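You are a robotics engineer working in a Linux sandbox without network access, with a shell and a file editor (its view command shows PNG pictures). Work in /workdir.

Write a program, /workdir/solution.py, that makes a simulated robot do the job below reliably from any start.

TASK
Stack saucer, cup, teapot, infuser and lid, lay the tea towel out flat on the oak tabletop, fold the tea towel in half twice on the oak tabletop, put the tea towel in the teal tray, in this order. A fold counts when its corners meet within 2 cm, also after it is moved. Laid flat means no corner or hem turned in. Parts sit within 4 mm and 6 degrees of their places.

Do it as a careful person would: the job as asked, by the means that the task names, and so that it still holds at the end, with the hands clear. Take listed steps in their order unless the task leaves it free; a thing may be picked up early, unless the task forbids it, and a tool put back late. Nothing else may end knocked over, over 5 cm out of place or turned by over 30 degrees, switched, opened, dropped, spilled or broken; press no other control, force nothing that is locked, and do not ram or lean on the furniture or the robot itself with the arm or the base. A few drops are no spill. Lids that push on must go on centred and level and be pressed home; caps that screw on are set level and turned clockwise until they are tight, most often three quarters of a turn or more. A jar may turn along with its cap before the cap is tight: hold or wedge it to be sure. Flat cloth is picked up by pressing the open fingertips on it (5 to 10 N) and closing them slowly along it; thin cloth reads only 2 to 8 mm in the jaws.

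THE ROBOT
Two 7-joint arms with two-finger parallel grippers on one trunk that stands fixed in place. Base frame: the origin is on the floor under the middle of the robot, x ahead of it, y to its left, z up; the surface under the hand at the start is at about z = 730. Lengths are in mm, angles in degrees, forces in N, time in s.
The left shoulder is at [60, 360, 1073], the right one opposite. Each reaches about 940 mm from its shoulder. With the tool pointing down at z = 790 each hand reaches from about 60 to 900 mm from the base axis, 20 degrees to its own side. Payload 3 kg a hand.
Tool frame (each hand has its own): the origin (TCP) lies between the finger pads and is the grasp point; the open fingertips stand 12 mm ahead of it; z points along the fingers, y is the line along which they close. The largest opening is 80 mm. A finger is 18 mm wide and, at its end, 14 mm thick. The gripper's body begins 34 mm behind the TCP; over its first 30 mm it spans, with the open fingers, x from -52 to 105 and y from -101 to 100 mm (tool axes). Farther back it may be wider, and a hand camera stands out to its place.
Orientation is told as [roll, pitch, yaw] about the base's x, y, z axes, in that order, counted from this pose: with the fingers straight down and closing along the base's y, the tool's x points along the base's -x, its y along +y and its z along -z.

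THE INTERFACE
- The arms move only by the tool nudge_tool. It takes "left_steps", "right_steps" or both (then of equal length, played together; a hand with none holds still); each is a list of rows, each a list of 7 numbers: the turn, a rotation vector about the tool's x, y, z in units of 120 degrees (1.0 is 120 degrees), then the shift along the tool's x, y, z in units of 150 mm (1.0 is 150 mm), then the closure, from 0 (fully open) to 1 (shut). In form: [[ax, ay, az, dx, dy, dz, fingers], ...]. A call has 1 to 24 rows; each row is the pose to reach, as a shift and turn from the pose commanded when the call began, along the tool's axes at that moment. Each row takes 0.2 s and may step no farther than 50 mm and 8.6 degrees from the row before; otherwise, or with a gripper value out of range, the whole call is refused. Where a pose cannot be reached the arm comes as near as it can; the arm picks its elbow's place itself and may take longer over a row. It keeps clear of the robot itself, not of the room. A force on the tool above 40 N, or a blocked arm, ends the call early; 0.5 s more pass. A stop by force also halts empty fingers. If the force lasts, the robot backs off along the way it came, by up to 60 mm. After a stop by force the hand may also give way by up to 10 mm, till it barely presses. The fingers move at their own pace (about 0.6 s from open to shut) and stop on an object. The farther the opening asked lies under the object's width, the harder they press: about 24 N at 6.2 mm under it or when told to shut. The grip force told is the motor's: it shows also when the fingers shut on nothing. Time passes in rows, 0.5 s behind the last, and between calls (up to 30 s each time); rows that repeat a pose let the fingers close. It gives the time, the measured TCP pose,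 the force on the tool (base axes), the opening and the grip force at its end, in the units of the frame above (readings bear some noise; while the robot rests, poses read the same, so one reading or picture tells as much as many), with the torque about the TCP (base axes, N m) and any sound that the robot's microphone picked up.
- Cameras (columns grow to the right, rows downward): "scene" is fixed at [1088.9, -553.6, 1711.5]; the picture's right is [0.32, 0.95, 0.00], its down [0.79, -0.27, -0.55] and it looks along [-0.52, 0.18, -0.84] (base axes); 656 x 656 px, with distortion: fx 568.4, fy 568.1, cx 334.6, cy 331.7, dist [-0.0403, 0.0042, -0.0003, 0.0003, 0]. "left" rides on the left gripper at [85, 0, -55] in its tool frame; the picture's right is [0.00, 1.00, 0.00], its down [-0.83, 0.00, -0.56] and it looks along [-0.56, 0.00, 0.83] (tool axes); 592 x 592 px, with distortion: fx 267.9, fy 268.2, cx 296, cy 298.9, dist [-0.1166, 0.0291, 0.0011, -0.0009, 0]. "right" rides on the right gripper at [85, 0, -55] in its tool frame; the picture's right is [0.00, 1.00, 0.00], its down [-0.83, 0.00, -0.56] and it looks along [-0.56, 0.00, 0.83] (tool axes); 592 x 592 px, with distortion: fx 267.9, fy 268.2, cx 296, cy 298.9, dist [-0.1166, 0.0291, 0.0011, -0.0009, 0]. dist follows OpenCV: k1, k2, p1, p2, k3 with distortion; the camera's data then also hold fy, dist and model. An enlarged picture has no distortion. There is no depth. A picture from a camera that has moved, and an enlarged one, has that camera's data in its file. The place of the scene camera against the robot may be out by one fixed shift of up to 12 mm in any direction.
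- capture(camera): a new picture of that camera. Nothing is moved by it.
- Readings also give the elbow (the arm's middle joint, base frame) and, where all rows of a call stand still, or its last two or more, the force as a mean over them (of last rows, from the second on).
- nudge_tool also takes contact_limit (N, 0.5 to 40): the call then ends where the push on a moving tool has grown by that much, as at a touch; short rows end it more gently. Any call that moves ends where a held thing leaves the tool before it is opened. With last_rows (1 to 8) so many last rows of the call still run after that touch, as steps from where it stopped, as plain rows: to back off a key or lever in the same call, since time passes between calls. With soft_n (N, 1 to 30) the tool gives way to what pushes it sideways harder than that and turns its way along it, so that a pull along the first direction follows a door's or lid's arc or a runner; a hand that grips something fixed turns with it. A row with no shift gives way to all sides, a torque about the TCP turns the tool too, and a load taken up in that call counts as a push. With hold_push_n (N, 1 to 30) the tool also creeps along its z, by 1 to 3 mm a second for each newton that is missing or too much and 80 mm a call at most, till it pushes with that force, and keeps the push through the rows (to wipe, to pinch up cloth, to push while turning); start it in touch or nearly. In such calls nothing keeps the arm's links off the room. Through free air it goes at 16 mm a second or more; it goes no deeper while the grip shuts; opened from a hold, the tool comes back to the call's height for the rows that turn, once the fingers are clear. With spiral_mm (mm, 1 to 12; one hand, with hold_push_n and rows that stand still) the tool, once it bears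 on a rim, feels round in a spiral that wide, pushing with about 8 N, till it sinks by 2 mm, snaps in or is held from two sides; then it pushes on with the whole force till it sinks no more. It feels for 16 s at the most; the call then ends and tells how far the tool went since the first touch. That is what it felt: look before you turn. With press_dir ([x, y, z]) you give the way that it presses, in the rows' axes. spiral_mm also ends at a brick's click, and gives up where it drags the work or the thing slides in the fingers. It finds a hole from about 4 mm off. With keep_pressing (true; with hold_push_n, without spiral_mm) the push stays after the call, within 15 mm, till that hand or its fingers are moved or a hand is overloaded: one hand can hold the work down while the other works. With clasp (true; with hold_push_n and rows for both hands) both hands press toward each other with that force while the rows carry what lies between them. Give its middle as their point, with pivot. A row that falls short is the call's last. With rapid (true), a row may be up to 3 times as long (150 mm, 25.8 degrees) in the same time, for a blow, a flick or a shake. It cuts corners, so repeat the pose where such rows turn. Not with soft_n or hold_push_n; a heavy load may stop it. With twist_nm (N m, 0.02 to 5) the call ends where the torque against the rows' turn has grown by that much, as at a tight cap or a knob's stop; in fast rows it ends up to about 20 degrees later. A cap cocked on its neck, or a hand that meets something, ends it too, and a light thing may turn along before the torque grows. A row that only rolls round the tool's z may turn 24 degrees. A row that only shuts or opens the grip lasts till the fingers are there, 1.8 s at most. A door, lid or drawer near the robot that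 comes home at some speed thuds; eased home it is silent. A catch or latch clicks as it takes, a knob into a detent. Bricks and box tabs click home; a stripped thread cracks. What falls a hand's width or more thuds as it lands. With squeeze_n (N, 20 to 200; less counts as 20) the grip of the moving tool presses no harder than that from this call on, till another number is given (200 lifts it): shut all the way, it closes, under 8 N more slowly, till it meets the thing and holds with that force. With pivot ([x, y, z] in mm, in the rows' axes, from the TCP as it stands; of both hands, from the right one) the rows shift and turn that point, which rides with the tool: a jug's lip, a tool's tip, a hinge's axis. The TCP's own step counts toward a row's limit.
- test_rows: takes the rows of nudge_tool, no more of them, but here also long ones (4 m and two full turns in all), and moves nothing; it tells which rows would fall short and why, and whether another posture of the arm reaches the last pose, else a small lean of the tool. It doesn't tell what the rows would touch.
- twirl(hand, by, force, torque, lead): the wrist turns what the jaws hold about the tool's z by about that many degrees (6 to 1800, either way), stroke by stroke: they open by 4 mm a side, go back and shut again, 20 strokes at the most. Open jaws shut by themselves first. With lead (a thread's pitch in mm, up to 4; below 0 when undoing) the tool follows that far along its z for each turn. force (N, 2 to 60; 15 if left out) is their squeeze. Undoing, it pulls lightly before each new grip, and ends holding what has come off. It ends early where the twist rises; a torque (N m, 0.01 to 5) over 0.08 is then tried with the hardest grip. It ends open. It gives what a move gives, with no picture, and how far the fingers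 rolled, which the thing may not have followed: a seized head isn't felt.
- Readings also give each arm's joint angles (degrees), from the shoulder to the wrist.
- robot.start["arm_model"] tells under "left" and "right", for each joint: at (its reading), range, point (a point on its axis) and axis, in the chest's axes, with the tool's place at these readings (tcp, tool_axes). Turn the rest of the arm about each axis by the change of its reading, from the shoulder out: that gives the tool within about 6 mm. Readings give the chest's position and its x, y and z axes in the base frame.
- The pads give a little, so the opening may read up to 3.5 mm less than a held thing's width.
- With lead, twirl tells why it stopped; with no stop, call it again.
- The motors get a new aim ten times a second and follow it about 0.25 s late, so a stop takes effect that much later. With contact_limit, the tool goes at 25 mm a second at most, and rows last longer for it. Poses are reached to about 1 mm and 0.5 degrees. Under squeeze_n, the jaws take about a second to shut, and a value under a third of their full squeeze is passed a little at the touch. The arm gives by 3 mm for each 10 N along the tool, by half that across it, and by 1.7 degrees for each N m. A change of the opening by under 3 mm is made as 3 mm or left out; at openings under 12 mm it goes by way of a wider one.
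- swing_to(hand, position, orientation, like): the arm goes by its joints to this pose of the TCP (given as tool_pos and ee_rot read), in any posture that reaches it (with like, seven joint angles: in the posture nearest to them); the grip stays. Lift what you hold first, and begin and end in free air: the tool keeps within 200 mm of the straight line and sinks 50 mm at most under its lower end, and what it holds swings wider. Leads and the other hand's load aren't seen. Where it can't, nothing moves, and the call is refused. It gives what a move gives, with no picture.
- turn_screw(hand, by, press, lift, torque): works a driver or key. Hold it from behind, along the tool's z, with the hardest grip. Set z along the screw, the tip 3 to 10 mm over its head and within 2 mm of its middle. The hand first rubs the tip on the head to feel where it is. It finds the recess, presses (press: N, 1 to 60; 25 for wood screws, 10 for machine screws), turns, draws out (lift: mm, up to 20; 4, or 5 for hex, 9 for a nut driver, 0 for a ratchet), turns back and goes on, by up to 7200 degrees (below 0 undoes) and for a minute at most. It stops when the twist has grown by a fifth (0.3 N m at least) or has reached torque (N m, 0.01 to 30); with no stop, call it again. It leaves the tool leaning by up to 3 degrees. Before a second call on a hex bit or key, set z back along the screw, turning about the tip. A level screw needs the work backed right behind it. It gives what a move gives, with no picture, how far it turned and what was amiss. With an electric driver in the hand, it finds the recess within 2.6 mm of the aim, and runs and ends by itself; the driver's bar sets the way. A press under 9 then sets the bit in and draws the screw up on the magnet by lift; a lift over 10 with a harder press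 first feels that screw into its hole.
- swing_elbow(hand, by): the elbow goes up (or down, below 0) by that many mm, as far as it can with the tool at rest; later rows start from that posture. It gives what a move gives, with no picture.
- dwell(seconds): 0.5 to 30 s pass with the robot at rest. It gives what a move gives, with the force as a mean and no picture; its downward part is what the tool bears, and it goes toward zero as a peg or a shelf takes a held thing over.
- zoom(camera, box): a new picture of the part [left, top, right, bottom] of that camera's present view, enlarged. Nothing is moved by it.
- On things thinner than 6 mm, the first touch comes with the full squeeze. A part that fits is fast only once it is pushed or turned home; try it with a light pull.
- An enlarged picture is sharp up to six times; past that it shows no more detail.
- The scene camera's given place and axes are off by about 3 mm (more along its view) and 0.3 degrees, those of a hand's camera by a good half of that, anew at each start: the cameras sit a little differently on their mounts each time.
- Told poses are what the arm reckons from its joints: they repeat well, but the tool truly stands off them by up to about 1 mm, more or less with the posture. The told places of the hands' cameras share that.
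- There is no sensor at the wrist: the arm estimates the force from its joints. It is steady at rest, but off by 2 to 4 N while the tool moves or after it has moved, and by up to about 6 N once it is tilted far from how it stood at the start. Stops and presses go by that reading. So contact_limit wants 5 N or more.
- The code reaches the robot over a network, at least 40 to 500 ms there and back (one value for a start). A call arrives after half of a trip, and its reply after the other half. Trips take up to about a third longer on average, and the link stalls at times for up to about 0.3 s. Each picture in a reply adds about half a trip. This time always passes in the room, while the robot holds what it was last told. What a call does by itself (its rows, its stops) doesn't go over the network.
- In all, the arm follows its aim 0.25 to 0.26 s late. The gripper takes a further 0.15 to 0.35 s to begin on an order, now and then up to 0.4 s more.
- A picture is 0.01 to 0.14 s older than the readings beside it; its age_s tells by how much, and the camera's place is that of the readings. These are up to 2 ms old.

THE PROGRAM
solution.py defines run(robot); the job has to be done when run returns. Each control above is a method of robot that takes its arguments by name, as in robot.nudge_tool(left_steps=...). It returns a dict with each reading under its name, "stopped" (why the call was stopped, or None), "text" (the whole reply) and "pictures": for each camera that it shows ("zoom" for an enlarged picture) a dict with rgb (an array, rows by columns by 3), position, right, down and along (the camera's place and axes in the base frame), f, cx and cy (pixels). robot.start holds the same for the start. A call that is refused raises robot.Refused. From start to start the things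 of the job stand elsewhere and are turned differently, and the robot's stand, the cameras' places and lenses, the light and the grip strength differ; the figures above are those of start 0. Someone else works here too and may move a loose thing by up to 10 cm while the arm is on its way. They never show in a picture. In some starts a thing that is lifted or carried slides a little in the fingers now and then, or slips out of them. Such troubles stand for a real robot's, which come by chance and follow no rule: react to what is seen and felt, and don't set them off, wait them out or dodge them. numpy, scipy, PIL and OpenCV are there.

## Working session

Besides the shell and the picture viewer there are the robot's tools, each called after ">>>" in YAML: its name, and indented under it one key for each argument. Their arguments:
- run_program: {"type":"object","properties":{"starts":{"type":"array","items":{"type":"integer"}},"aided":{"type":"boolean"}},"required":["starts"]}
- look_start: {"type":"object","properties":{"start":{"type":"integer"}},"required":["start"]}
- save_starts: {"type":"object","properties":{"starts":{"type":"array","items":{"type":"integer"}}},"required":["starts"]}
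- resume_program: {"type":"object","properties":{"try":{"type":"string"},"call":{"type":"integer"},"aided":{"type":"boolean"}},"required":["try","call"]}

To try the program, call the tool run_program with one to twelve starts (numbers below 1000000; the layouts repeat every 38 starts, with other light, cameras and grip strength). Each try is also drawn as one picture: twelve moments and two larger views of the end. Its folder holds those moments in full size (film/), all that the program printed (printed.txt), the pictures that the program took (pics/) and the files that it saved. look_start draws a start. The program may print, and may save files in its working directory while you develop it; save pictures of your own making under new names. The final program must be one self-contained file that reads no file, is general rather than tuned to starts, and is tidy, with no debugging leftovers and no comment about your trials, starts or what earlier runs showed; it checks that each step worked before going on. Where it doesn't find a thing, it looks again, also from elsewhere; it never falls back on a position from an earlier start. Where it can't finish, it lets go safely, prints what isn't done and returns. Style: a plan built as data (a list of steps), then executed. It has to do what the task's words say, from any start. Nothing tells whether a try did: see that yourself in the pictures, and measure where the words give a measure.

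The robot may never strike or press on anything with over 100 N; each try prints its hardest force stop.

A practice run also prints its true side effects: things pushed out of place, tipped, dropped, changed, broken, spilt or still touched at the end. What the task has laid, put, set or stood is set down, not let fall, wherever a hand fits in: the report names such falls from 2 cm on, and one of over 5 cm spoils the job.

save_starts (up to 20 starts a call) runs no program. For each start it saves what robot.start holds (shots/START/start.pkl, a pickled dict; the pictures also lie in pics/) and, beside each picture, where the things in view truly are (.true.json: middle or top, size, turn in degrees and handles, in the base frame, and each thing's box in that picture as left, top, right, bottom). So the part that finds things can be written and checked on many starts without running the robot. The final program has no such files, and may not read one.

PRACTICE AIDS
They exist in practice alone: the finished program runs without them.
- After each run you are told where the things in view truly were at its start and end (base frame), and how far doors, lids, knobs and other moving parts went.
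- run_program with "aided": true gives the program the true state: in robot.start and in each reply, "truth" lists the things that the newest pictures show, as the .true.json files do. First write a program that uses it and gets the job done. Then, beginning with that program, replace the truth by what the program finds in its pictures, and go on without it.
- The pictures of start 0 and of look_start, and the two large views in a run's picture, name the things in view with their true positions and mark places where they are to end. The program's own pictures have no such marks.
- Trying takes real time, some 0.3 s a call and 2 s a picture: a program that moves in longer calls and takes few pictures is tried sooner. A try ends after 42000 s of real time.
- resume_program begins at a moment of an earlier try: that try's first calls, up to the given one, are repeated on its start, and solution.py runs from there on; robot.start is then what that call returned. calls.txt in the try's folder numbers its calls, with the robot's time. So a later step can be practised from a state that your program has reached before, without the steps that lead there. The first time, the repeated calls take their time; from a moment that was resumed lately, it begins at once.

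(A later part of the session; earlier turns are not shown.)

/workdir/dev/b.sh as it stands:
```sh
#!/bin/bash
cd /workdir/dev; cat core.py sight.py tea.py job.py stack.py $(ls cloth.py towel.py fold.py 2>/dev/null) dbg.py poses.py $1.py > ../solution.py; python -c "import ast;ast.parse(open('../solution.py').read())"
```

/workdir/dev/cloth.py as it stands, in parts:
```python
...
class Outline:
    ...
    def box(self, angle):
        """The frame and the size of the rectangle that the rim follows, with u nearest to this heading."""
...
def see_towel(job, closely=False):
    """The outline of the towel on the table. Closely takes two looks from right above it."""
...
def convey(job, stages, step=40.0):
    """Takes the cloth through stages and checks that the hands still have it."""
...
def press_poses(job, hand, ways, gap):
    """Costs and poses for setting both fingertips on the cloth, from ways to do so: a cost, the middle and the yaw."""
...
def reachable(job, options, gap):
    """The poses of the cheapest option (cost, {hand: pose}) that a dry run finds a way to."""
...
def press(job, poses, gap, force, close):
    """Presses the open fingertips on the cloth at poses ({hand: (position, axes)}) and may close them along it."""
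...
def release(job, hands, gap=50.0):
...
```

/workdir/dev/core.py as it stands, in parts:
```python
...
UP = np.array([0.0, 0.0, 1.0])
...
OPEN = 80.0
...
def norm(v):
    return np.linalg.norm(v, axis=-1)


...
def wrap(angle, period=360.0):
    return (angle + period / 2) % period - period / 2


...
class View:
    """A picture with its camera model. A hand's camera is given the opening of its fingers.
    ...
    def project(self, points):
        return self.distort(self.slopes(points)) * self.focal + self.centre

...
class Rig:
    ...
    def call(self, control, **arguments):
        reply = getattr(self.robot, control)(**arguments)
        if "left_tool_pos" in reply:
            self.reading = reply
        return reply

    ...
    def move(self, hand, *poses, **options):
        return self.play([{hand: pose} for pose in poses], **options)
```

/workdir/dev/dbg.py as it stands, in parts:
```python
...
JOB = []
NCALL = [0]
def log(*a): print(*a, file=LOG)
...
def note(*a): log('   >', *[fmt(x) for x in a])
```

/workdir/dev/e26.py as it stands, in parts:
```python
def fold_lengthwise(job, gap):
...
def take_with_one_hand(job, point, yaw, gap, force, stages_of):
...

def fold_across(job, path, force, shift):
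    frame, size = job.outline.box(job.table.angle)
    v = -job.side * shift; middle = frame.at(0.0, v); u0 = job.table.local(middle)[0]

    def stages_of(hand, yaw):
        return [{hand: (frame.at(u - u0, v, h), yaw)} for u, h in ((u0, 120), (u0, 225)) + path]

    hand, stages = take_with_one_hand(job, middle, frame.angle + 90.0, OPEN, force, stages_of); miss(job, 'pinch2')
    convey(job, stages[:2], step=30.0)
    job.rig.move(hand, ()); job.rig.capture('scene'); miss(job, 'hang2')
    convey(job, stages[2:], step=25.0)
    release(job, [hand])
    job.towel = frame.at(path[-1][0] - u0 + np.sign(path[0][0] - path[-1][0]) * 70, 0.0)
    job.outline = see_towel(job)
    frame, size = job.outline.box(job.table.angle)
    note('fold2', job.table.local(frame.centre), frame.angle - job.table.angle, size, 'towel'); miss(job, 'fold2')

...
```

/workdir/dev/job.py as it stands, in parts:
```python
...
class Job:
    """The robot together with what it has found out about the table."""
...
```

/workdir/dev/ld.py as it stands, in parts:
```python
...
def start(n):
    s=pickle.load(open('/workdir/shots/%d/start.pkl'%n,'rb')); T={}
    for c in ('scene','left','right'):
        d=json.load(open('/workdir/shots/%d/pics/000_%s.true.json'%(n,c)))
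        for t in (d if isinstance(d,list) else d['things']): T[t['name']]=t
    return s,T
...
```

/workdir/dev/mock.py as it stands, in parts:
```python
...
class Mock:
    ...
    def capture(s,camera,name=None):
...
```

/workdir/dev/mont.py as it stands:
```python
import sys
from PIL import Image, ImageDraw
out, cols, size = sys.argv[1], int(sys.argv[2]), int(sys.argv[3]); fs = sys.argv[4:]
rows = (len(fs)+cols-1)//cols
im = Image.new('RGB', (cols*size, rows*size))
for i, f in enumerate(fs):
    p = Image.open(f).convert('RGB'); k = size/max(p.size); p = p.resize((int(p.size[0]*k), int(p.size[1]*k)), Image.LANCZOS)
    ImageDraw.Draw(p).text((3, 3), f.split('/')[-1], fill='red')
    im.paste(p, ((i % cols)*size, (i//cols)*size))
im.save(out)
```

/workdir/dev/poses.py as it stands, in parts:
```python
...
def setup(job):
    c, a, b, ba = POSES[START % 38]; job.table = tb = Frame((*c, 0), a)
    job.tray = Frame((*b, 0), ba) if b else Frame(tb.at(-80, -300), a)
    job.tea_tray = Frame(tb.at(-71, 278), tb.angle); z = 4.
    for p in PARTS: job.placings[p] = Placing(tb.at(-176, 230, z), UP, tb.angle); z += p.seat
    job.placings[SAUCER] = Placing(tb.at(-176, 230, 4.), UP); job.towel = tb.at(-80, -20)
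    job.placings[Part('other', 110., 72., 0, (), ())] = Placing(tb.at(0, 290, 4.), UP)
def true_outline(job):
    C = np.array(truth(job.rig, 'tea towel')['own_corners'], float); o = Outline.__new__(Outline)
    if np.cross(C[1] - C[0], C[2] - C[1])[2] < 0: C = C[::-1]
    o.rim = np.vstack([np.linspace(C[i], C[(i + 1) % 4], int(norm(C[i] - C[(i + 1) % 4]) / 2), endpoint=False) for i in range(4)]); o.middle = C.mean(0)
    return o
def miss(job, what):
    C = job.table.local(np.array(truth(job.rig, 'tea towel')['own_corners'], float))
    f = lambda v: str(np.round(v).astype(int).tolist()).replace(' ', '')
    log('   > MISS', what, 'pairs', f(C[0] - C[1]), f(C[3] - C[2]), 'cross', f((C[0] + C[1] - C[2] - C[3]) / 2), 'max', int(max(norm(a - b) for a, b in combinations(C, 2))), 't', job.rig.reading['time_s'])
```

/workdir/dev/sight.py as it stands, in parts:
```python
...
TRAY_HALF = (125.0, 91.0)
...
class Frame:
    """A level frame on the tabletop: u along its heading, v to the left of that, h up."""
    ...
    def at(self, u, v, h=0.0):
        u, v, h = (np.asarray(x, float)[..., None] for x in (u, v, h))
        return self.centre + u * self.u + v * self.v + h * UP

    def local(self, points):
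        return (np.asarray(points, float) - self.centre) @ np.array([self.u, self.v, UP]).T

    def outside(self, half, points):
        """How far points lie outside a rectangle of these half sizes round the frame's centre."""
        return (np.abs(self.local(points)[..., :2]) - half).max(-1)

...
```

View /workdir/view/a.png

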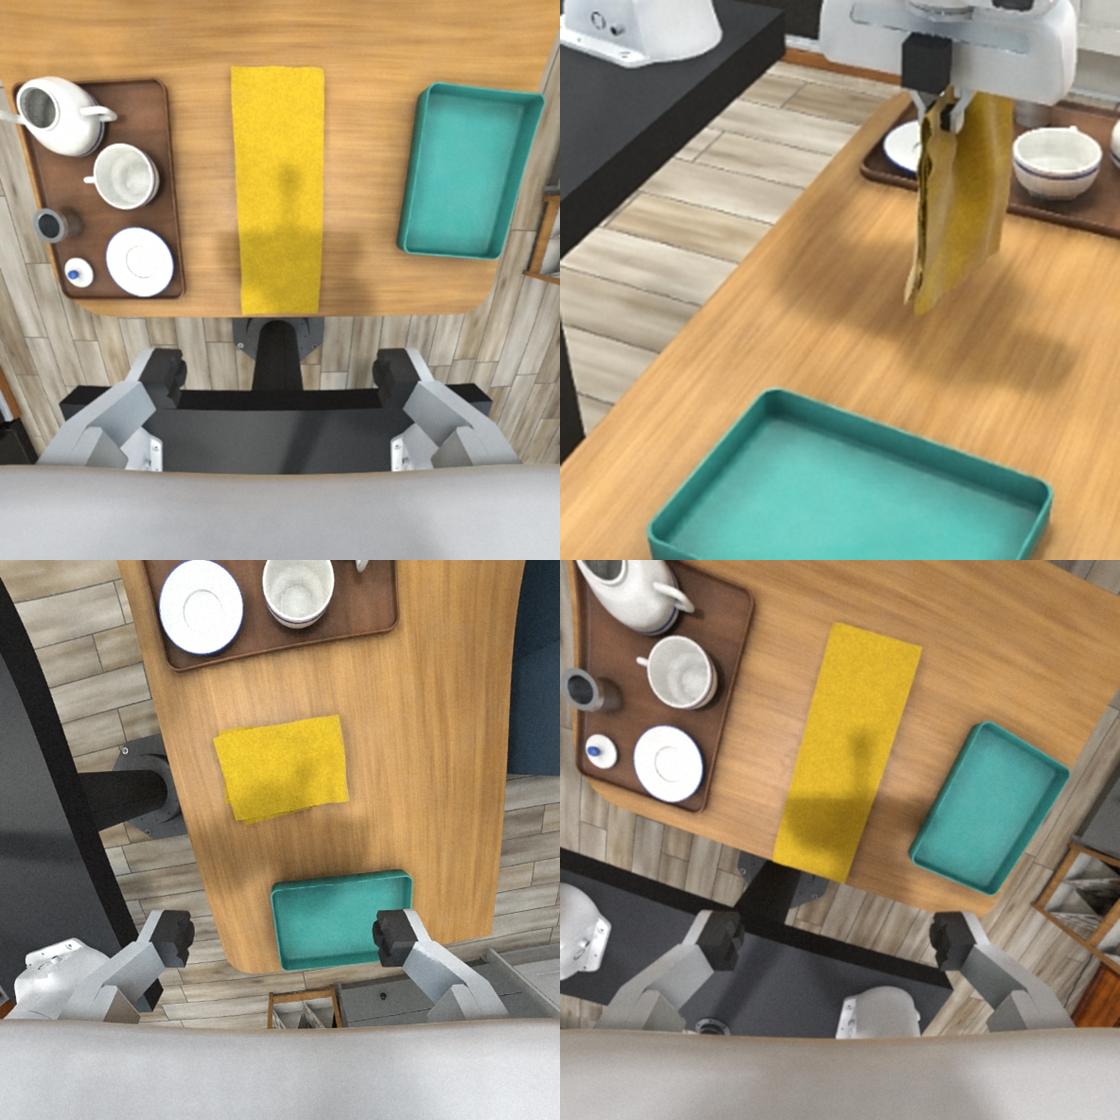

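```bash
cd /workdir/runs; ls -d 02* 03[0-4]*; for d in 027* 028* 029* 030* 031* 032*; do echo == $d; grep -vE "test_rows|capture|zoom" $d/log.txt | cut -c1-170 | tail -22; done 2>/dev/null | head -150; cat ../dev/e12.py ../dev/e13.py ../dev/e14.py
```

```text
020_start19
021_start19
022_start19
023_start19
024_start19
025_start19
026_start19
027_start19
028_start19
029_start19
030_start19
031_start19
032_start19
033_start19
033_start3
033_start6
034_start0
034_start1
034_start10
034_start15
034_start2
034_start26
034_start29
034_start32
== 027_start19
   >  [[109, -8, 15], [105, -13, 10], [-286, -2, 1], [-267, -15, 3]] 0.51 746.0 sides [8, 391, 23, 376]
#2 nudge_tool R[11] [525.7, -128.3, 749.8] [0.1, 0.2, 89.7] F[-0.2, -2.1, 1.3] w80.0/0 t=149.3 real=5 
#3 nudge_tool R[5] [525.5, -127.7, 744.4] [0.1, 0.2, 89.6] F[-0.11, -2.09, 3.3] w79.6/0 t=150.9 real=8 
#4 nudge_tool R[8] [525.1, -127.7, 744.3] [-0.1, 0.1, 89.9] F[-0.51, -0.96, 7.95] w4.0/26 t=156.2 real=34 
   > pinched [[75, -9, 13], [72, -14, 9], [-251, -6, 1], [-231, -19, 3]] 0.42 767.0 sides [7, 323, 23, 306]
#7 nudge_tool R[8] [526.7, -127.3, 962.0] [0.4, 0.4, 89.3] F[0.6, -1.6, -0.6] w4.0/26 t=158.7 real=15 
   > hang [[-69, -5, 52], [-72, -17, 54], [-91, -14, 51], [-91, -18, 69]] 0.06 980.0 sides [12, 19, 18, 30]
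#9 nudge_tool R[19] [431.2, -126.8, 753.0] [0.2, 0.0, 89.3] F[0.6, -0.3, 3.0] w4.4/26 t=163.2 real=26 
#10 nudge_tool R[5] [431.7, -126.4, 851.4] [0.2, 0.1, 89.3] F[-0.2, -1.7, 0.3] w50.0/0 t=165.2 real=9 
#11 nudge_tool R[9] [459.0, -139.9, 921.2] [0.2, 0.2, 28.3] F[0.4, 0.3, 0.1] w80.0/0 t=167.6 real=4 
   > top [[-11, -7, 14], [-14, -14, 11], [-16, -9, 3], [-45, -20, 3]] 0.27 747.0 sides [8, 9, 31, 38]
== 028_start19
   >  [[-11, -7, 14], [-14, -14, 11], [-16, -9, 3], [-45, -20, 3]] 0.27 747.0 sides [8, 9, 31, 38]
#2 nudge_tool R[11] [419.3, -125.8, 751.5] [0.0, 0.5, 90.4] F[0.0, -0.3, 0.1] w60.0/0 t=170.6 real=5 
#3 nudge_tool R[13] [420.2, -125.0, 745.2] [-0.4, 0.1, 90.2] F[0.47, -0.92, 7.31] w8.0/20 t=179.6 real=43 
   > pinched [[-37, -6, 15], [-39, -13, 12], [-39, -8, 4], [-68, -19, 3]] 0.22 764.0 sides [7, 9, 31, 35]
#6 nudge_tool R[9] [539.8, -125.3, 971.0] [0.5, -0.1, 90.2] F[-0.6, 0.9, -0.4] w7.6/18 t=182.2 real=20 
#7 nudge_tool R[11] [619.8, -355.0, 970.9] [0.3, 0.1, 85.3] F[-1.01, -1.33, -0.33] w7.6/19 t=185.0 real=20 
   > hang [[51, -239, 81], [41, -258, 79], [29, -251, 72], [20, -266, 81]] 0.08 989.0 sides [21, 15, 19, 41]
#9 nudge_tool R[14] [453.6, -341.5, 751.0] [0.2, 0.1, 85.3] F[1.2, -1.0, 0.6] w7.6/19 t=188.7 real=27 
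#10 nudge_tool R[5] [454.0, -342.5, 851.0] [0.2, 0.0, 85.3] F[-0.5, -2.0, 0.2] w60.0/0 t=191.0 real=13 
#11 nudge_tool R[12] [469.7, -349.1, 879.3] [0.1, 0.5, 1.8] F[0.0, -1.6, -1.2] w80.0/0 t=194.0 real=5 
   > top [[24, -234, 14], [21, -240, 12], [18, -234, 5], [-14, -241, 6]] 0.25 759.0 sides [7, 9, 32, 39]
== 029_start19
   >  [[-11, -7, 14], [-14, -14, 11], [-16, -9, 3], [-45, -20, 3]] 0.27 747.0 sides [8, 9, 31, 38]
#2 nudge_tool R[11] [456.6, -126.2, 751.8] [-0.1, 0.1, 90.5] F[-0.5, 0.0, 0.1] w80.0/0 t=170.6 real=6 
#3 nudge_tool R[13] [457.4, -125.5, 747.7] [0.1, 0.1, 90.5] F[-1.25, 0.08, 6.85] w0.0/20 t=175.1 real=27 
   > pinched [[25, -5, 15], [25, -14, 11], [24, -9, 3], [-6, -20, 3]] 0.27 747.0 sides [9, 9, 31, 36]
#6 nudge_tool R[8] [576.8, -125.1, 911.7] [0.3, 0.1, 90.0] F[-0.3, -1.8, -2.2] w0.0/21 t=177.6 real=6 
#7 nudge_tool R[10] [616.7, -356.1, 912.3] [-0.4, 0.0, 84.9] F[0.6, -0.23, -0.92] w0.0/20 t=180.2 real=4 
   > hang [[25, -5, 15], [26, -14, 11], [24, -9, 3], [-6, -20, 3]] 0.27 748.0 sides [9, 9, 31, 36]
#9 nudge_tool R[9] [512.4, -346.9, 751.0] [-0.3, 0.1, 84.9] F[-1.2, 0.3, 0.1] w0.0/21 t=182.7 real=4 
#10 nudge_tool R[9] [512.7, -346.6, 746.3] [0.0, 0.0, 84.9] F[-0.2, -0.51, 2.08] w80.0/0 t=186.4 real=7 
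#11 nudge_tool R[5] [512.5, -347.1, 844.4] [0.0, 0.0, 84.9] F[0.2, -1.0, -1.4] w80.0/0 t=188.0 real=4 
#12 nudge_tool R[12] [469.0, -348.5, 881.2] [-0.1, -0.4, 1.3] F[-0.6, -1.2, 0.6] w80.0/0 t=190.9 real=5 
   > top [[25, -5, 15], [26, -14, 11], [24, -9, 3], [-6, -20, 3]] 0.27 748.0 sides [9, 9, 31, 36]
== 030_start19
   >  [[-11, -7, 14], [-14, -14, 11], [-16, -9, 3], [-45, -20, 3]] 0.27 747.0 sides [8, 9, 31, 38]
#2 nudge_tool R[8] [412.1, -126.0, 752.0] [-0.3, 0.1, 0.2] F[-0.8, 0.0, 0.3] w50.0/0 t=170.0 real=6 
#3 nudge_tool R[13] [414.2, -126.0, 747.7] [-0.3, -0.3, 0.3] F[-1.2, -0.15, 7.0] w8.4/26 t=174.2 real=36 
   > pinched [[-28, -2, 12], [-22, -13, 13], [-22, -7, 3], [-49, -20, 3]] 0.24 757.0 sides [12, 11, 29, 29]
#6 nudge_tool R[10] [533.0, -125.4, 981.8] [0.0, 0.2, -0.1] F[-1.2, -0.3, 0.1] w4.8/17 t=177.3 real=23 
#7 nudge_tool R[11] [618.8, -355.4, 981.0] [-0.1, 0.2, -4.9] F[0.48, -0.44, -0.94] w4.8/17 t=180.0 real=19 
   > hang [[40, -250, 104], [66, -259, 91], [52, -272, 76], [21, -292, 63]] 0.13 985.0 sides [30, 24, 39, 61]
#9 nudge_tool R[15] [445.2, -339.9, 754.7] [-0.1, -0.2, -4.9] F[3.0, -1.0, 10.9] w4.8/17 t=183.7 real=25 
#10 nudge_tool R[9] [443.6, -340.2, 750.3] [0.3, 0.4, -5.0] F[1.26, -0.53, 2.9] w50.0/0 t=189.5 real=44 
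#11 nudge_tool R[5] [443.3, -339.8, 849.5] [-0.1, 0.3, -4.9] F[-0.7, -0.6, 0.6] w50.4/0 t=191.2 real=11 
#12 nudge_tool R[3] [468.6, -347.9, 881.1] [-0.2, -0.2, 1.5] F[-1.2, -0.1, -0.9] w80.0/0 t=192.4 real=2 
   > top [[2, -227, 5], [15, -267, 18], [16, -261, 5], [-31, -271, 8]] 0.28 759.0 sides [44, 14, 48, 55]
== 031_start19
   >  [[-11, -7, 14], [-14, -14, 11], [-16, -9, 3], [-45, -20, 3]] 0.27 747.0 sides [8, 9, 31, 38]
#2 nudge_tool R[11] [542.9, -125.1, 752.4] [0.2, 0.5, 90.5] F[-0.4, 0.3, 0.0] w80.0/0 t=170.6 real=7 
#3 nudge_tool R[13] [545.0, -125.1, 746.7] [-0.1, 0.3, 90.5] F[0.45, -0.18, 7.25] w4.8/26 t=175.9 real=58 
   > pinched [[-21, -31, 6], [-34, -26, 11], [-34, -22, 1], [-60, -28, 12]] 0.2 771.0 sides [14, 10, 28, 39]
#6 nudge_tool R[8] [421.5, -126.1, 910.7] [0.3, 0.0, 89.7] F[0.6, -1.5, -1.7] w4.8/26 t=178.4 real=28 
#7 nudge_tool R[10] [427.1, -338.7, 911.5] [0.2, -0.1, 84.7] F[-0.02, -0.02, -0.27] w4.8/26 t=181.0 real=25 
   > hang [[-136, -243, 159], [-149, -248, 158], [-153, -237, 152], [-172, -377, 57]] 0.1 928.0 sides [13, 13, 170, 172]
#9 nudge_tool R[9] [531.9, -348.4, 750.3] [0.1, -0.1, 84.7] F[0.0, -0.3, 1.3] w4.8/26 t=183.5 real=27 
#10 nudge_tool R[9] [531.8, -348.4, 750.3] [0.3, 0.0, 84.6] F[0.73, -0.04, 2.75] w79.2/0 t=187.1 real=48 
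#11 nudge_tool R[5] [530.9, -348.2, 849.8] [0.1, 0.0, 84.6] F[-0.5, -1.1, -0.5] w79.6/0 t=188.7 real=13 
#12 nudge_tool R[12] [468.0, -348.6, 881.4] [-0.1, -0.4, 1.8] F[0.9, -0.3, -0.7] w79.6/0 t=191.6 real=6 
   > top [[-25, -233, 10], [-39, -236, 9], [-51, -231, 5], [-205, -348, 5]] 0.24 778.0 sides [14, 13, 193, 213]
== 032_start19
#1 nudge_tool R[14] [420.3, 71.1, 802.8] [-0.4, -41.7, 80.4] F[-0.6, 0.5, 0.3] w80.0/0 t=197.5 real=8 
#3 nudge_tool R[8] [554.2, 76.0, 815.7] [0.1, -44.8, 80.0] F[-0.8, 1.0, -2.1] w80.0/0 t=199.9 real=7 
#5 nudge_tool R[8] [666.1, 125.9, 831.0] [0.1, -45.7, 95.1] F[-0.9, 0.6, 0.0] w80.0/0 t=202.2 real=5 
#7 nudge_tool R[4] [665.6, 126.5, 980.3] [0.3, -45.5, 94.8] F[-0.5, 0.3, -3.3] w80.0/0 t=203.7 real=4 
#8 nudge_tool R[14] [449.5, -398.6, 1049.9] [-0.1, 0.0, 0.0] F[-0.9, 0.6, 0.2] w80.0/0 t=207.1 real=7 
#9 nudge_tool L[11] [620.8, 264.5, 878.8] [-0.1, -5.1, -20.1] F[-0.2, -0.9, -0.7] w79.6/0 t=209.9 real=7 
#11 nudge_tool L[5] [496.9, 291.7, 863.5] [0.0, 9.8, -20.0] F[-0.1, -0.1, 1.0] w79.6/0 t=211.6 real=4 
#13 nudge_tool L[21] [417.3, 284.6, 933.4] [0.0, 10.3, 179.9] F[-1.1, 0.1, -0.3] w79.6/0 t=216.4 real=10 
#14 nudge_tool L[2] [416.9, 284.6, 853.6] [-0.1, 10.2, -179.9] F[0.8, 0.1, -0.5] w79.6/0 t=217.4 real=3 
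#16 nudge_tool L[17] [443.5, 152.2, 856.0] [0.1, 19.9, -59.7] F[-0.8, -1.0, 1.1] w79.6/0 t=221.5 real=11 
#18 nudge_tool L[8] [566.9, 175.4, 874.9] [0.0, 10.0, -29.7] F[0.3, 0.7, 1.4] w79.6/0 t=223.8 real=5 
def run(robot):
    rig = Rig(robot); T = Table(np.array([611., -50, 730]), 0.0); k = variant()
    rig.capture('scene'); C = tc(rig, T)
    uc, uo, vm = -210, -12, -75
    u, yaw, o, d, held = [(uc+18, 90, 60, -1, 170), (uc+56, 90, 80, -1, 110), (uc+12, 0, 50, -1, 180), (uo-56, 90, 80, 1, 110)][k]
    g = T.at(u, vm); R = grab(rig, 'right', g, yaw, o)
    scene_zoom(rig, g+UP*10-T.u*d*50, 70); tc(rig, T, 'pinched')
    H = held+75
    rig.move('right', (at_height(g-T.u*d*50, 850), R), (at_height(g-T.u*d*120, 730+H), R), step=30)
    tray = np.array([524., -347, 730]); a = bearing(-5); R = tool_axes(yaw-5)
    tail = tray-a*d*100
    rig.move('right', (at_height(tail+a*d*5, 730+H), R), (), (), step=30)
    scene_zoom(rig, tail+UP*130, 100); tc(rig, T, 'hang')
    rig.move('right', *[(at_height(tail+a*d*s*held, 734+h*held+20), R) for s, h in [(0.03, 1.1), (0.1, 0.9), (0.55, 0.45), (0.85, 0.15), (1.0, 0.0)]], step=25)
    if k in (1, 2, 3):
        rig.play([{'right': (), 'rows': 3}, {'right': (None, None, o), 'rows': 6}], hold_push_n=3)
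    rig.play([{'right': (None, None, o)}, {'right': ()}, {'right': (rig.aim['right'][0]+UP*100,)}])
    C = top(rig, T, 'right', -87, -297, 250, 'top')
def cam_at(rig, hand, target, d, yaw, lean):
    R = tool_axes(yaw, lean); p = target-R@CAMERA_ALONG*d-R@CAMERA_AT
    rig.move(hand, *rig.route(hand, p+UP*80, R, gap=80), (p,))
def run(robot):
    rig = Rig(robot); T = Table(np.array([611., -50, 730]), 0.0)
    P = dict(s=np.array([437., 164, 741]), c=np.array([572., 172, 759]), t=np.array([655., 253, 770]), i=np.array([500., 291, 758]), l=np.array([413., 285, 748]))
    for k, d, yaw, lean, half in [('s', 200, 80, 42, 100), ('c', 200, 80, 45, 90), ('t', 230, 95, 46, 90)]:
        cam_at(rig, 'right', P[k], d, yaw, lean); rig.zoom('right', [296-half, 299-half, 296+half, 299+half])
    rig.move('right', (rig.aim['right'][0]+UP*150,)); rig.move('right', *rig.route('right', np.array([450., -400, 1050]), tool_axes(0)))
    for k, d, yaw, lean, half in [('t', 200, -20, 5, 130), ('i', 190, -20, -10, 60), ('l', 190, 180, -10, 60), ('s', 200, -60, -20, 100), ('c', 200, -30, -10, 100)]:
        cam_at(rig, 'left', P[k], d, yaw, lean); rig.zoom('left', [296-half, 299-half, 296+half, 299+half])
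def axis_of(rig, name):
    t = truth(rig, name); c = np.array(t['centre']); c[2] = t['foot_top_z'][0]
    if 'cup' in name: c -= 14*bearing(t['yaw'])
    return c
def say(rig, *names):
    log('   >', *['%s %s yaw %s tilt %s z %s;' % (n.split()[-1], r1(axis_of(rig, n)[:2]), truth(rig, n)['yaw'], truth(rig, n)['tilt'], truth(rig, n)['foot_top_z']) for n in names])
def peek(rig, hand, p, half):
    return zoom_at(rig, hand, p, half)
def run(robot):
    rig = Rig(robot); k = variant(); H = 'left'
    S, C, P, I, Ld = 'blue-rimmed saucer', 'wide teacup', 'little teapot', 'tea infuser', 'teapot lid'
    rig.move('right', *rig.route('right', np.array([400., -450, 1080]), tool_axes(0)))
    def transfer(name, under, off, yaw, spin, gap, z_seat, z_carry, r, rel=None, touch=False):
        a = axis_of(rig, name); R = tool_axes(yaw); g = a+bearing(yaw+90)*off[0]+bearing(yaw)*off[1]+UP*off[2]
        hov = at_height(a+bearing(yaw)*40, 900)
        rig.move(H, *rig.route(H, hov, R, gap=80)); peek(rig, H, a+UP*off[2], r*1.9+30)
        rig.move(H, (at_height(g, 900), R, gap), (g+UP*(12 if touch else 25),))
        rig.move(H, (g-UP*(6 if touch else 0),), step=8, contact_limit=5)
        if touch: rig.move(H, (rig.pose(H)[0]+UP*2.5,))
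        g = rig.aim[H][0]
        rig.move(H, (None, None, 0)); rig.move(H, (g+UP*20,), step=10); rig.capture(H); say(rig, name)
        b = axis_of(rig, under); R2 = tool_axes(yaw+spin); q = at_height(b+turn(UP, spin)@(g-a), z_seat+g[2]-a[2])
        rig.move(H, (at_height(g, z_carry+g[2]-a[2]),), (at_height(q+bearing(yaw+spin)*60, z_carry+g[2]-a[2]+30), R2), step=25); rig.capture(H); say(rig, name)
        rig.move(H, (at_height(q, z_carry+g[2]-a[2]),), (q+UP*16,), step=20)
        rig.move(H, (q-UP*12,), step=4, contact_limit=5); rig.capture(H); say(rig, name, under)
        rig.move(H, (None, None, gap)); rig.move(H, (rig.aim[H][0]+UP*40,), (at_height(b+bearing(yaw+spin)*20, rig.aim[H][0][2]+110), None, 80), step=25)
        peek(rig, H, at_height(b, z_seat+off[2]), r*1.9+30); say(rig, name, under)
    transfer(C, S, (-43.3, 0, 42), 3, -90, 26, 742, 770, 45)
    if k == 0: transfer(P, C, (0, 0, 77), 3-90, 90, 62, 784, 810, 50, touch=True)
    if k == 1: transfer(P, C, (0, 68, 55), -87, 90, 40, 784, 810, 50)
    if k == 2: transfer(P, C, (25.5, 0, 77), -87, 90, 12, 784, 810, 50, touch=True)
    transfer(I, P, (0, 0, 50), -90, 0, 72, 817, 875, 27)
    transfer(Ld, I, (0, 0, 29), -90, 0, 40, 860, 885, 27)
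    scene_zoom(rig, at_height(axis_of(rig, S), 800), 60); say(rig, S, C, P, I, Ld)
```

```bash
cd /workdir
python - <<'E'
s=open('/workdir/dev/e26.py').read()
head=s[:s.index('def fold_across')]
open('/workdir/dev/f1.py','w').write(head+'''
def peek(job, p, r, what):
    v = View(job.rig.robot.start['pictures']['scene']) if 'scene' in job.rig.robot.start['pictures'] else None
    if v is None:
        if not hasattr(job, 'scene'): job.scene = job.rig.capture('scene')
        v = job.scene
    c = v.project(p); h = max(r * 568 / norm(p - v.origin), 30)
    job.rig.call('zoom', camera='scene', box=[int(x) for x in (*(c - h), *(c + h))]); miss(job, what + ' #%d' % NCALL[0])
''')
E
cat > dev/x27.py <<'E'
def fold_across(job):
    rig = job.rig
    frame, size = job.outline.box(job.table.angle); L = size[0] / 2 - 2
    v = -job.side * 20.0
    def stages_of(hand, yaw):
        return [{hand: (frame.at(u, v, h), yaw)} for u, h in ((L - 30, 45), (L - 75, 105), (50, 140), (-30, 140), (-100, 108), (52 - L, 58), (33 - L, 27))]
    hand, stages = take_with_one_hand(job, frame.at(L - 14.0, v), frame.angle + 90.0, 44.0, 12.0, stages_of); peek(job, frame.at(L - 14, v, 10), 80, 'scoop')
    convey(job, stages[:3], step=25.0); rig.move(hand, ()); peek(job, frame.at(80, v, 70), 150, 'top')
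    convey(job, stages[3:], step=25.0); rig.move(hand, ()); peek(job, frame.at(30 - L, v, 10), 100, 'over')
    rig.move(hand, (None, None, 30.0)); peek(job, frame.at(30 - L, v, 10), 100, 'open')
    rig.move(hand, (frame.at(33 - L, v, 23.0),), (frame.at(-35 - L, v, 22.0),), step=8.0); peek(job, frame.at(30 - L, v, 10), 100, 'swept')
    release(job, [hand], 30.0)
    job.towel = frame.at(-100.0, 0.0)
    job.outline = see_towel(job)
    frame, size = job.outline.box(job.table.angle)
    note('fold2', job.table.local(frame.centre), frame.angle - job.table.angle, size, 'towel'); miss(job, 'fold2')

def put_away(job):
    rig = job.rig
    frame, size = job.outline.box(job.table.angle); L = size[0] / 2 - 2; v = -job.side * 15.0
    hand = 'right'
    poses = reachable(job, press_poses(job, hand, [(0.0, frame.at(0, 0), frame.angle + 90.0)], OPEN), OPEN)
    press(job, poses, OPEN, 7.0, False)
    rig.move(hand, (rig.aim[hand][0] + frame.u * 50.0,), (), step=12.0, hold_push_n=7.0); release(job, [hand], OPEN)
    frame = Frame(frame.at(50.0, 0.0), frame.angle); peek(job, frame.at(0, 0, 10), 130, 'dragged')
    tray = Frame(job.tray.centre, frame.angle + wrap(job.tray.angle - frame.angle, 180.0))

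    def stages_of(hand, yaw):
        turned = yaw + tray.angle - frame.angle
        return ([{hand: (frame.at(u - L, v, h), yaw)} for u, h in ((35, 60), (110, 160), (170, 235))]
                + [{hand: (tray.at(u, v, h), turned)} for u, h in ((125, 235), (115, 195), (70, 160), (0, 105), (-45, 55), (-66, 28))])

    hand, stages = take_with_one_hand(job, frame.at(24.0 - L, v), frame.angle + 90.0, 66.0, 14.0, stages_of); peek(job, frame.at(20 - L, v, 10), 80, 'scoop')
    convey(job, stages[:4], step=30.0); job.rig.move(hand, ()); peek(job, rig.aim[hand][0] - UP * 90, 150, 'hang3')
    convey(job, stages[4:], step=20.0)
    release(job, [hand], 30.0)
    job.towel = tray.centre
    job.outline = see_towel(job)
    note('tray', job.tray.outside(TRAY_HALF, job.outline.rim).max(), 'towel'); miss(job, 'tray')

def run(robot):
    job = Job(robot); JOB.append(job); setup(job)
    try:
        job.outline = true_outline(job)
        fold_lengthwise(job, 60.)
        fold_across(job)
        put_away(job)
    except Exception:
        import traceback; log(traceback.format_exc())
E
cat dev/f1.py dev/x27.py > dev/e27.py; dev/b.sh e27; cat dev/mock.py; grep -n "class Frame" -A32 dev/sight.py
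```

```text
# smoke test of solution.py on a kinematics-free mock robot: python dev/mock.py START [-v]
import sys, pickle, json, inspect as insp, numpy as np, cv2, time
from scipy.spatial.transform import Rotation
G={'__name__':'sol'}; exec(compile(open('/workdir/solution.py').read(),'solution.py','exec'),G)
globals().update({k:G[k] for k in ('Frame','TOOL_DOWN','CAMERA_AT','CAMERA_AXES','UP','Placing','PARTS','bearing','norm','unit','at_height')})
N=int(sys.argv[1]); S=pickle.load(open('/workdir/shots/%d/start.pkl'%N,'rb')); T={}
for c in ('scene','left','right'):
    d=json.load(open('/workdir/shots/%d/pics/000_%s.true.json'%(N,c)))
    for t in (d if isinstance(d,list) else d['things']): T[t['name']]=t
t=T['oak tabletop']; TB=Frame(np.array(t.get('top',t.get('centre')),float),t['yaw']+90)
def rect(u,v,a,b): return TB.at(u+np.array([-a,a,a,-a])/2,v+np.array([-b,-b,b,b])/2)
class Mock:
    class Refused(Exception): pass
    def __init__(s):
        s.start=dict(S,truth=list(T.values())); s.r={k:v for k,v in S.items() if k not in('pictures','truth')}; s.t=0; s.state='heap'; s.rounds=0; s.calls=0
        s.pose={h:(np.array(S[h+'_tool_pos'],float),Rotation.from_euler('xyz',S[h+'_ee_rot'],degrees=True).as_matrix()@TOOL_DOWN) for h in('left','right')}
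    def reply(s,stopped=None,**k):
        for h,(p,a) in s.pose.items(): s.r[h+'_tool_pos']=p.round(2).tolist(); s.r[h+'_ee_rot']=Rotation.from_matrix(a@TOOL_DOWN).as_euler('xyz',degrees=True).round(2).tolist()
        s.r['time_s']=round(s.t,1); s.calls+=1; return dict(s.r,stopped=stopped,text='',**k)
    def frames(s): return {f.function:f.frame.f_locals for f in insp.stack(0)}
    def nudge_tool(s,**k):
        F=s.frames(); stopped=None
        for h in('left','right'):
            rows=k.get(h+'_steps')
            if not rows: continue
            R=np.array(rows); assert 1<=len(R)<=24 and R.shape[1]==7 and np.isfinite(R).all()
            assert norm(np.diff(np.vstack([np.zeros(3),R[:,3:6]*150]),axis=0)).max()<=(150.01 if k.get('rapid') else 50.01)
            q=Rotation.from_rotvec(np.vstack([np.zeros(3),R[:,:3]*120]),degrees=True); d=(q[:-1].inv()*q[1:]).as_rotvec(degrees=True)
            assert np.all((norm(d)<(25.8 if k.get('rapid') else 8.61))|((norm(d[:,:2])<1e-3)&(norm(d)<24))),d
            p,a=s.pose[h]; r=R[-1].copy()
            if 'stretch' in F: stopped='touch'; r[3:6]*=max(0,1-(30 if F['stretch']['longest']>400 else 60)/2/norm(r[3:6]*150))
            if 'lower' in F and 'contact_limit' in k: stopped='touch'; r[3:6]*=1-F['lower']['beyond']/norm(r[3:6]*150)
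            p,a=p+a@r[3:6]*150,a@q[-1].as_matrix()
            if 'hold_push_n' in k: p=at_height(p,744.)
            s.pose[h]=(p,a); w=80*(1-r[6]); part=next((f['part'] for f in F.values() if isinstance(f.get('part'),G['Part'])),None)
            s.r[h+'_width']=w if w>1 else part.jaws[1] if part and part.jaws else 2.0
        s.t+=0.2*len(R)+0.8
        if 'release' in F and F['release']['hands']: s.dropped=s.pose[F['release']['hands'][0]][0]
        if 'spread' in F and 'stretch' in F: s.rounds+=1
        for name in('shift_tip','spread','draw_onto_table','fold_lengthwise','fold_across','put_away'):
            if name in F and 'release' in F: s.state=name
        return s.reply(stopped)
    def test_rows(s,**k):
        assert all(len(v)<=24 for v in k.values()); return {'text':''}
    def dwell(s,**k): return s.reply()
    def towel(s):
        F=s.frames()
        if 'take_next_corner' in F:
            f=F['take_next_corner']; tip=at_height(f['place'],730); p=at_height(f['held'],730); w=np.cross(UP,unit(p-tip))*np.sign(np.cross(p-tip,TB.u)[2])*150
            return np.array([tip,p,tip+w])
        if 'draw_onto_table' in F:
            f=F['draw_onto_table']; return rect(TB.local(f['job'].towel)[0]-60,TB.local(f['job'].towel)[1],392,270)
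        if s.state=='shift_tip': return np.array([TB.at(-105,-75),TB.at(-20,-20),TB.at(-40,70),at_height(s.dropped,730)+unit(at_height(s.dropped-TB.at(-50,30),0))*25,TB.at(-110,10)])
        if s.state=='draw_onto_table' and s.rounds==1: return np.array([TB.at(-276,-150),TB.at(60,-150),TB.at(116,-90),TB.at(116,120),TB.at(-276,120)])
        return {'heap':TB.at([-70,-105,-20,80,-10],[30,-75,-40,100,70]),'spread':rect(-150,0,272,270),'draw_onto_table':rect(-82,G['lane'](G['JOB'][0]),392,270),'fold_lengthwise':rect(-70,0,392,134),'fold_across':rect(-80,0,194,134),'put_away':rect(-80,-300,194,134)}[s.state]
    def capture(s,camera,name=None):
        pic=dict(S['pictures'][camera])
        if camera!='scene':
            p,a=s.pose[camera]; ax=CAMERA_AXES@a.T; pic.update(position=p+a@CAMERA_AT,right=ax[0],down=ax[1],along=ax[2])
        n=pic['rgb'].shape[0]; px=np.stack(np.meshgrid(np.arange(n),np.arange(n)),-1).reshape(-1,1,2).astype(np.float32)
        xy=cv2.undistortPoints(px,np.array([[pic['f'],0,pic['cx']],[0,pic['fy'],pic['cy']],[0,0,1]]),np.array(pic['dist'],float))[:,0]
        ray=np.c_[xy,np.ones(len(xy))]@np.array([pic['right'],pic['down'],pic['along']]); o=np.array(pic['position'])
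        rgb=np.full((n*n,3),90,np.uint8)
        for poly,h,col in((rect(0,0,572,840),0,(185,144,98)),(rect(-71,278,350,240),14,(150,95,62)),(rect(-80,-300,250,182),35,(50,125,125)),(s.towel(),2,(190,200,70))):
            P=o+ray*((730+h-o[2])/np.minimum(ray[:,2:],-1e-3)); m=np.zeros((1500,1500),np.uint8)
            cv2.fillPoly(m,[((poly[:,:2]+[200,900])*16).astype(np.int32)],1,shift=4); ij=np.clip(np.round(P[:,:2]+[200,900]),0,1499).astype(int)
            rgb[m[ij[:,1],ij[:,0]]>0]=col
        F=s.frames()
        if 'take_lowest_corner' in F:
            top=s.pose[F['take_lowest_corner']['holder']][0]; L=400 if F['take_short_edge']['count']==0 else 450; tip=top+[40,-30,-L]
            V=G['View'](dict(pic,rgb=np.zeros((n,n,3),np.uint8))); m=np.full((n,n,3),90,np.uint8)
            for poly in ([tip,tip+[60,60,80],tip+[0,0,200],tip+[-60,-60,80]],): cv2.fillPoly(m,[V.project(np.array(poly)).astype(np.int32)],(190,200,70))
            rgb=m
        pic['rgb']=rgb.reshape(n,n,3); return s.reply(pictures={name or camera:pic})
    def zoom(s,camera,box): return s.capture(camera,'zoom')
AT=[(-176,230),(-41,230),(47,307),(-106,353),(-193,353)]
G['search_parts']=lambda views,parts,table,taken=():{p:Placing(TB.at(*AT[PARTS.index(p)],4.),UP) for p in parts}
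G['handle_heading']=lambda v,p,pl: pl.handle or TB.angle+90
G['fit_part']=lambda v,p,g,search=6.:(Placing(g.foot.copy(),g.axis,g.handle),0.7)
G['mark_match']=lambda *a,**k:0.9
if 'log' in G:
    cv2.imwrite=lambda *a:None; G['os'].makedirs=lambda *a,**k:None; G['open']=lambda *a:open('/dev/null','wb')
    G['log']=lambda *a: print(*[(str(x)[-700:] if 'Traceback' in str(x) else str(x))[:1500 if 'Traceback' in str(x) else 200] for x in a]) if '-v' in sys.argv or any(k in ' '.join(map(str,a)) for k in('FAILED','Traceback')) else None
m=Mock(); t=time.time(); G['run'](m); print(N,'state',m.state,'sim s',round(m.t),'calls',m.calls,'cpu %.0f'%(time.time()-t))
14:class Frame:
15-    """A level frame on the tabletop: u along its heading, v to the left of that, h up."""
16-
17-    def __init__(self, centre, angle):
18-        self.centre, self.angle = at_height(centre, TABLE_Z), float(angle)
19-        self.u, self.v = bearing(angle), bearing(angle + 90)
20-
21-    def at(self, u, v, h=0.0):
22-        u, v, h = (np.asarray(x, float)[..., None] for x in (u, v, h))
23-        return self.centre + u * self.u + v * self.v + h * UP
24-
25-    def local(self, points):
26-        return (np.asarray(points, float) - self.centre) @ np.array([self.u, self.v, UP]).T
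27-
28-    def outside(self, half, points):
29-        """How far points lie outside a rectangle of these half sizes round the frame's centre."""
30-        return (np.abs(self.local(points)[..., :2]) - half).max(-1)
31-
32-    def grid(self, half_u, half_v, step, h=0.0):
33-        u, v = (np.arange(-round(half / step), round(half / step) + 1) * step for half in (half_u, half_v))
34-        return self.at(*np.meshgrid(u, v, indexing="ij"), h)
35-
36-
37-def tealness(view):
38-    return ramp(-view.tones[..., 0], 0.2, 0.4) * ramp(view.tones[..., 1], -0.3, -0.15)
39-
40-
41-def woodness(view):
42-    return ramp(view.tones[..., 0] + view.tones[..., 1], 0.3, 0.52) * ramp(view.tones[..., 2], 3.6, 4.0)
43-
44-
45-def brownness(view):
46-    red, yellow, _ = np.moveaxis(view.tones, -1, 0)
```

>>> resume_program:
  try: "042_start3"
  call: 106
  aided: true

```text
start 3: the program ran to its end; ended at 277 s after 63 calls; force stops 0; side effects: none; picture: runs/049_start3/film.png
truly, at the start (base frame, mm): blue-rimmed saucer middle [435.0, 180.0, 741.0], turned -90.0 degrees; wide teacup middle [570.0, 180.0, 759.0], turned 90.0 degrees; little teapot middle [658.0, 257.0, 770.0], turned -90.0 degrees; tea infuser middle [505.0, 303.0, 758.0], turned -90.0 degrees; teapot lid middle [418.0, 303.0, 748.0], turned -90.0 degrees; tea towel middle [617.0, -49.0, 748.0], its own corners [[552.0, -31.0, 731.0], [529.0, -118.0, 742.0], [539.0, -50.0, 770.0], [708.0, 47.0, 731.0]], 29% lying open; oak tabletop top [611.0, -50.0, 730.0], turned -90.0 degrees; basket top [537.0, -345.0, 734.0], turned -93.0 degrees; teal tray middle [537.0, -345.0, 747.0], turned -93.0 degrees; wooden tea tray middle [540.0, 228.0, 737.0], turned -90.0 degrees
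truly, at the end (base frame, mm): blue-rimmed saucer middle [435.0, 180.0, 741.0], turned -90.0 degrees; wide teacup middle [570.0, 180.0, 759.0], turned 90.0 degrees; little teapot middle [658.0, 257.0, 770.0], turned -90.0 degrees; tea infuser middle [505.0, 303.0, 758.0], turned -90.0 degrees; teapot lid middle [418.0, 303.0, 748.0], turned -90.0 degrees; tea towel middle [531.0, -334.0, 748.0], its own corners [[549.0, -215.0, 766.0], [421.0, -260.0, 742.0], [445.0, -254.0, 735.0], [613.0, -341.0, 735.0]], 27% lying open; oak tabletop top [611.0, -50.0, 730.0], turned -90.0 degrees; basket top [537.0, -345.0, 734.0], turned -93.0 degrees; teal tray middle [537.0, -345.0, 747.0], turned -93.0 degrees
truly, parts that move: coffee mill drawer slides from 0 (shut) to 70 (open) mm: -0 at the start, -0 to -0 on the way, -0 at the end
```

```bash
cd /workdir; grep -E "MISS|pinch|fold1|fold2|reach|Trace|Error|Failed" runs/049_start3/log.txt | grep -v test_rows | cut -c1-200; python dev/mont.py view/a.png 3 430 runs/049_start3/shots/*.png; ls runs/049_start3/shots/*.png | wc -l
```

```text
   > reach 0 2.76 ((l [-260.0, -25.9] 1.44 0.08) (r [93.0, -17.1] -178.56 0.08))
   > pinch (2.50 2.50) TRUE[[118,-134,4],[113,100,1],[-283,89,1],[-278,-145,3]] 0.87
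   > fold1 -1.00 [-87.5, -29.8, 0.0] 4.89 [398.7, 139.8] ([141.7] [139.7]) TRUE[[102,52,1],[103,53,2],[-284,23,2],[-285,20,1]] 0.51
   > MISS fold1 pairs [-1,-1,-1] [-1,-3,-1] cross [387,31,0] max 389 t 210.6
   > reach 0 0.82 ((r [93.5, 5.7] -265.11 0.08))
   > pinch (12.20) TRUE[[103,43,18],[110,45,21],[-276,21,2],[-278,18,1]] 0.5
   > MISS scoop #24 pairs [-7,-2,-2] [-2,-3,-1] cross [384,25,18] max 389 t 221.1
   > MISS top #27 pairs [88,40,-124] [-2,-3,-1] cross [297,34,64] max 346 t 225.1
   > MISS over #30 pairs [114,83,-20] [-2,-3,-1] cross [98,36,10] max 174 t 229.6
   > MISS open #32 pairs [150,83,-25] [-2,-2,-1] cross [79,36,13] max 173 t 231.3
   > MISS swept #34 pairs [158,79,-15] [2,-2,-3] cross [50,32,41] max 177 t 234.3
   > fold2 [-202.2, -29.2, 0.0] 25.96 [195.4, 154.2] TRUE[[-175,88,4],[-330,3,-27],[-304,18,-29],[-302,16,-32]] 0.3
   > MISS fold2 pairs [155,85,31] [2,-2,-3] cross [50,28,19] max 179 t 239.7
   > reach 0 0.33 ((r [-202.2, -29.2] -244.04 0.08))
   > MISS dragged #47 pairs [153,88,-18] [-1,-2,-1] cross [65,29,12] max 177 t 250.0
   > reach 0 0.03 ((r [-228.3, -25.3] -244.04 0.08))
   > pinch (4.00) TRUE[[-171,107,3],[-283,9,42],[-274,35,20],[-270,28,21]] 0.27
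   > MISS scoop #53 pairs [112,98,-39] [4,-7,1] cross [45,26,2] max 153 t 258.9
   > MISS hang3 #57 pairs [66,-23,-134] [-28,-81,-178] cross [13,21,34] max 203 t 266.4
   > MISS tray pairs [128,45,24] [168,-87,0] cross [-44,60,19] max 208 t 276.2
12
```

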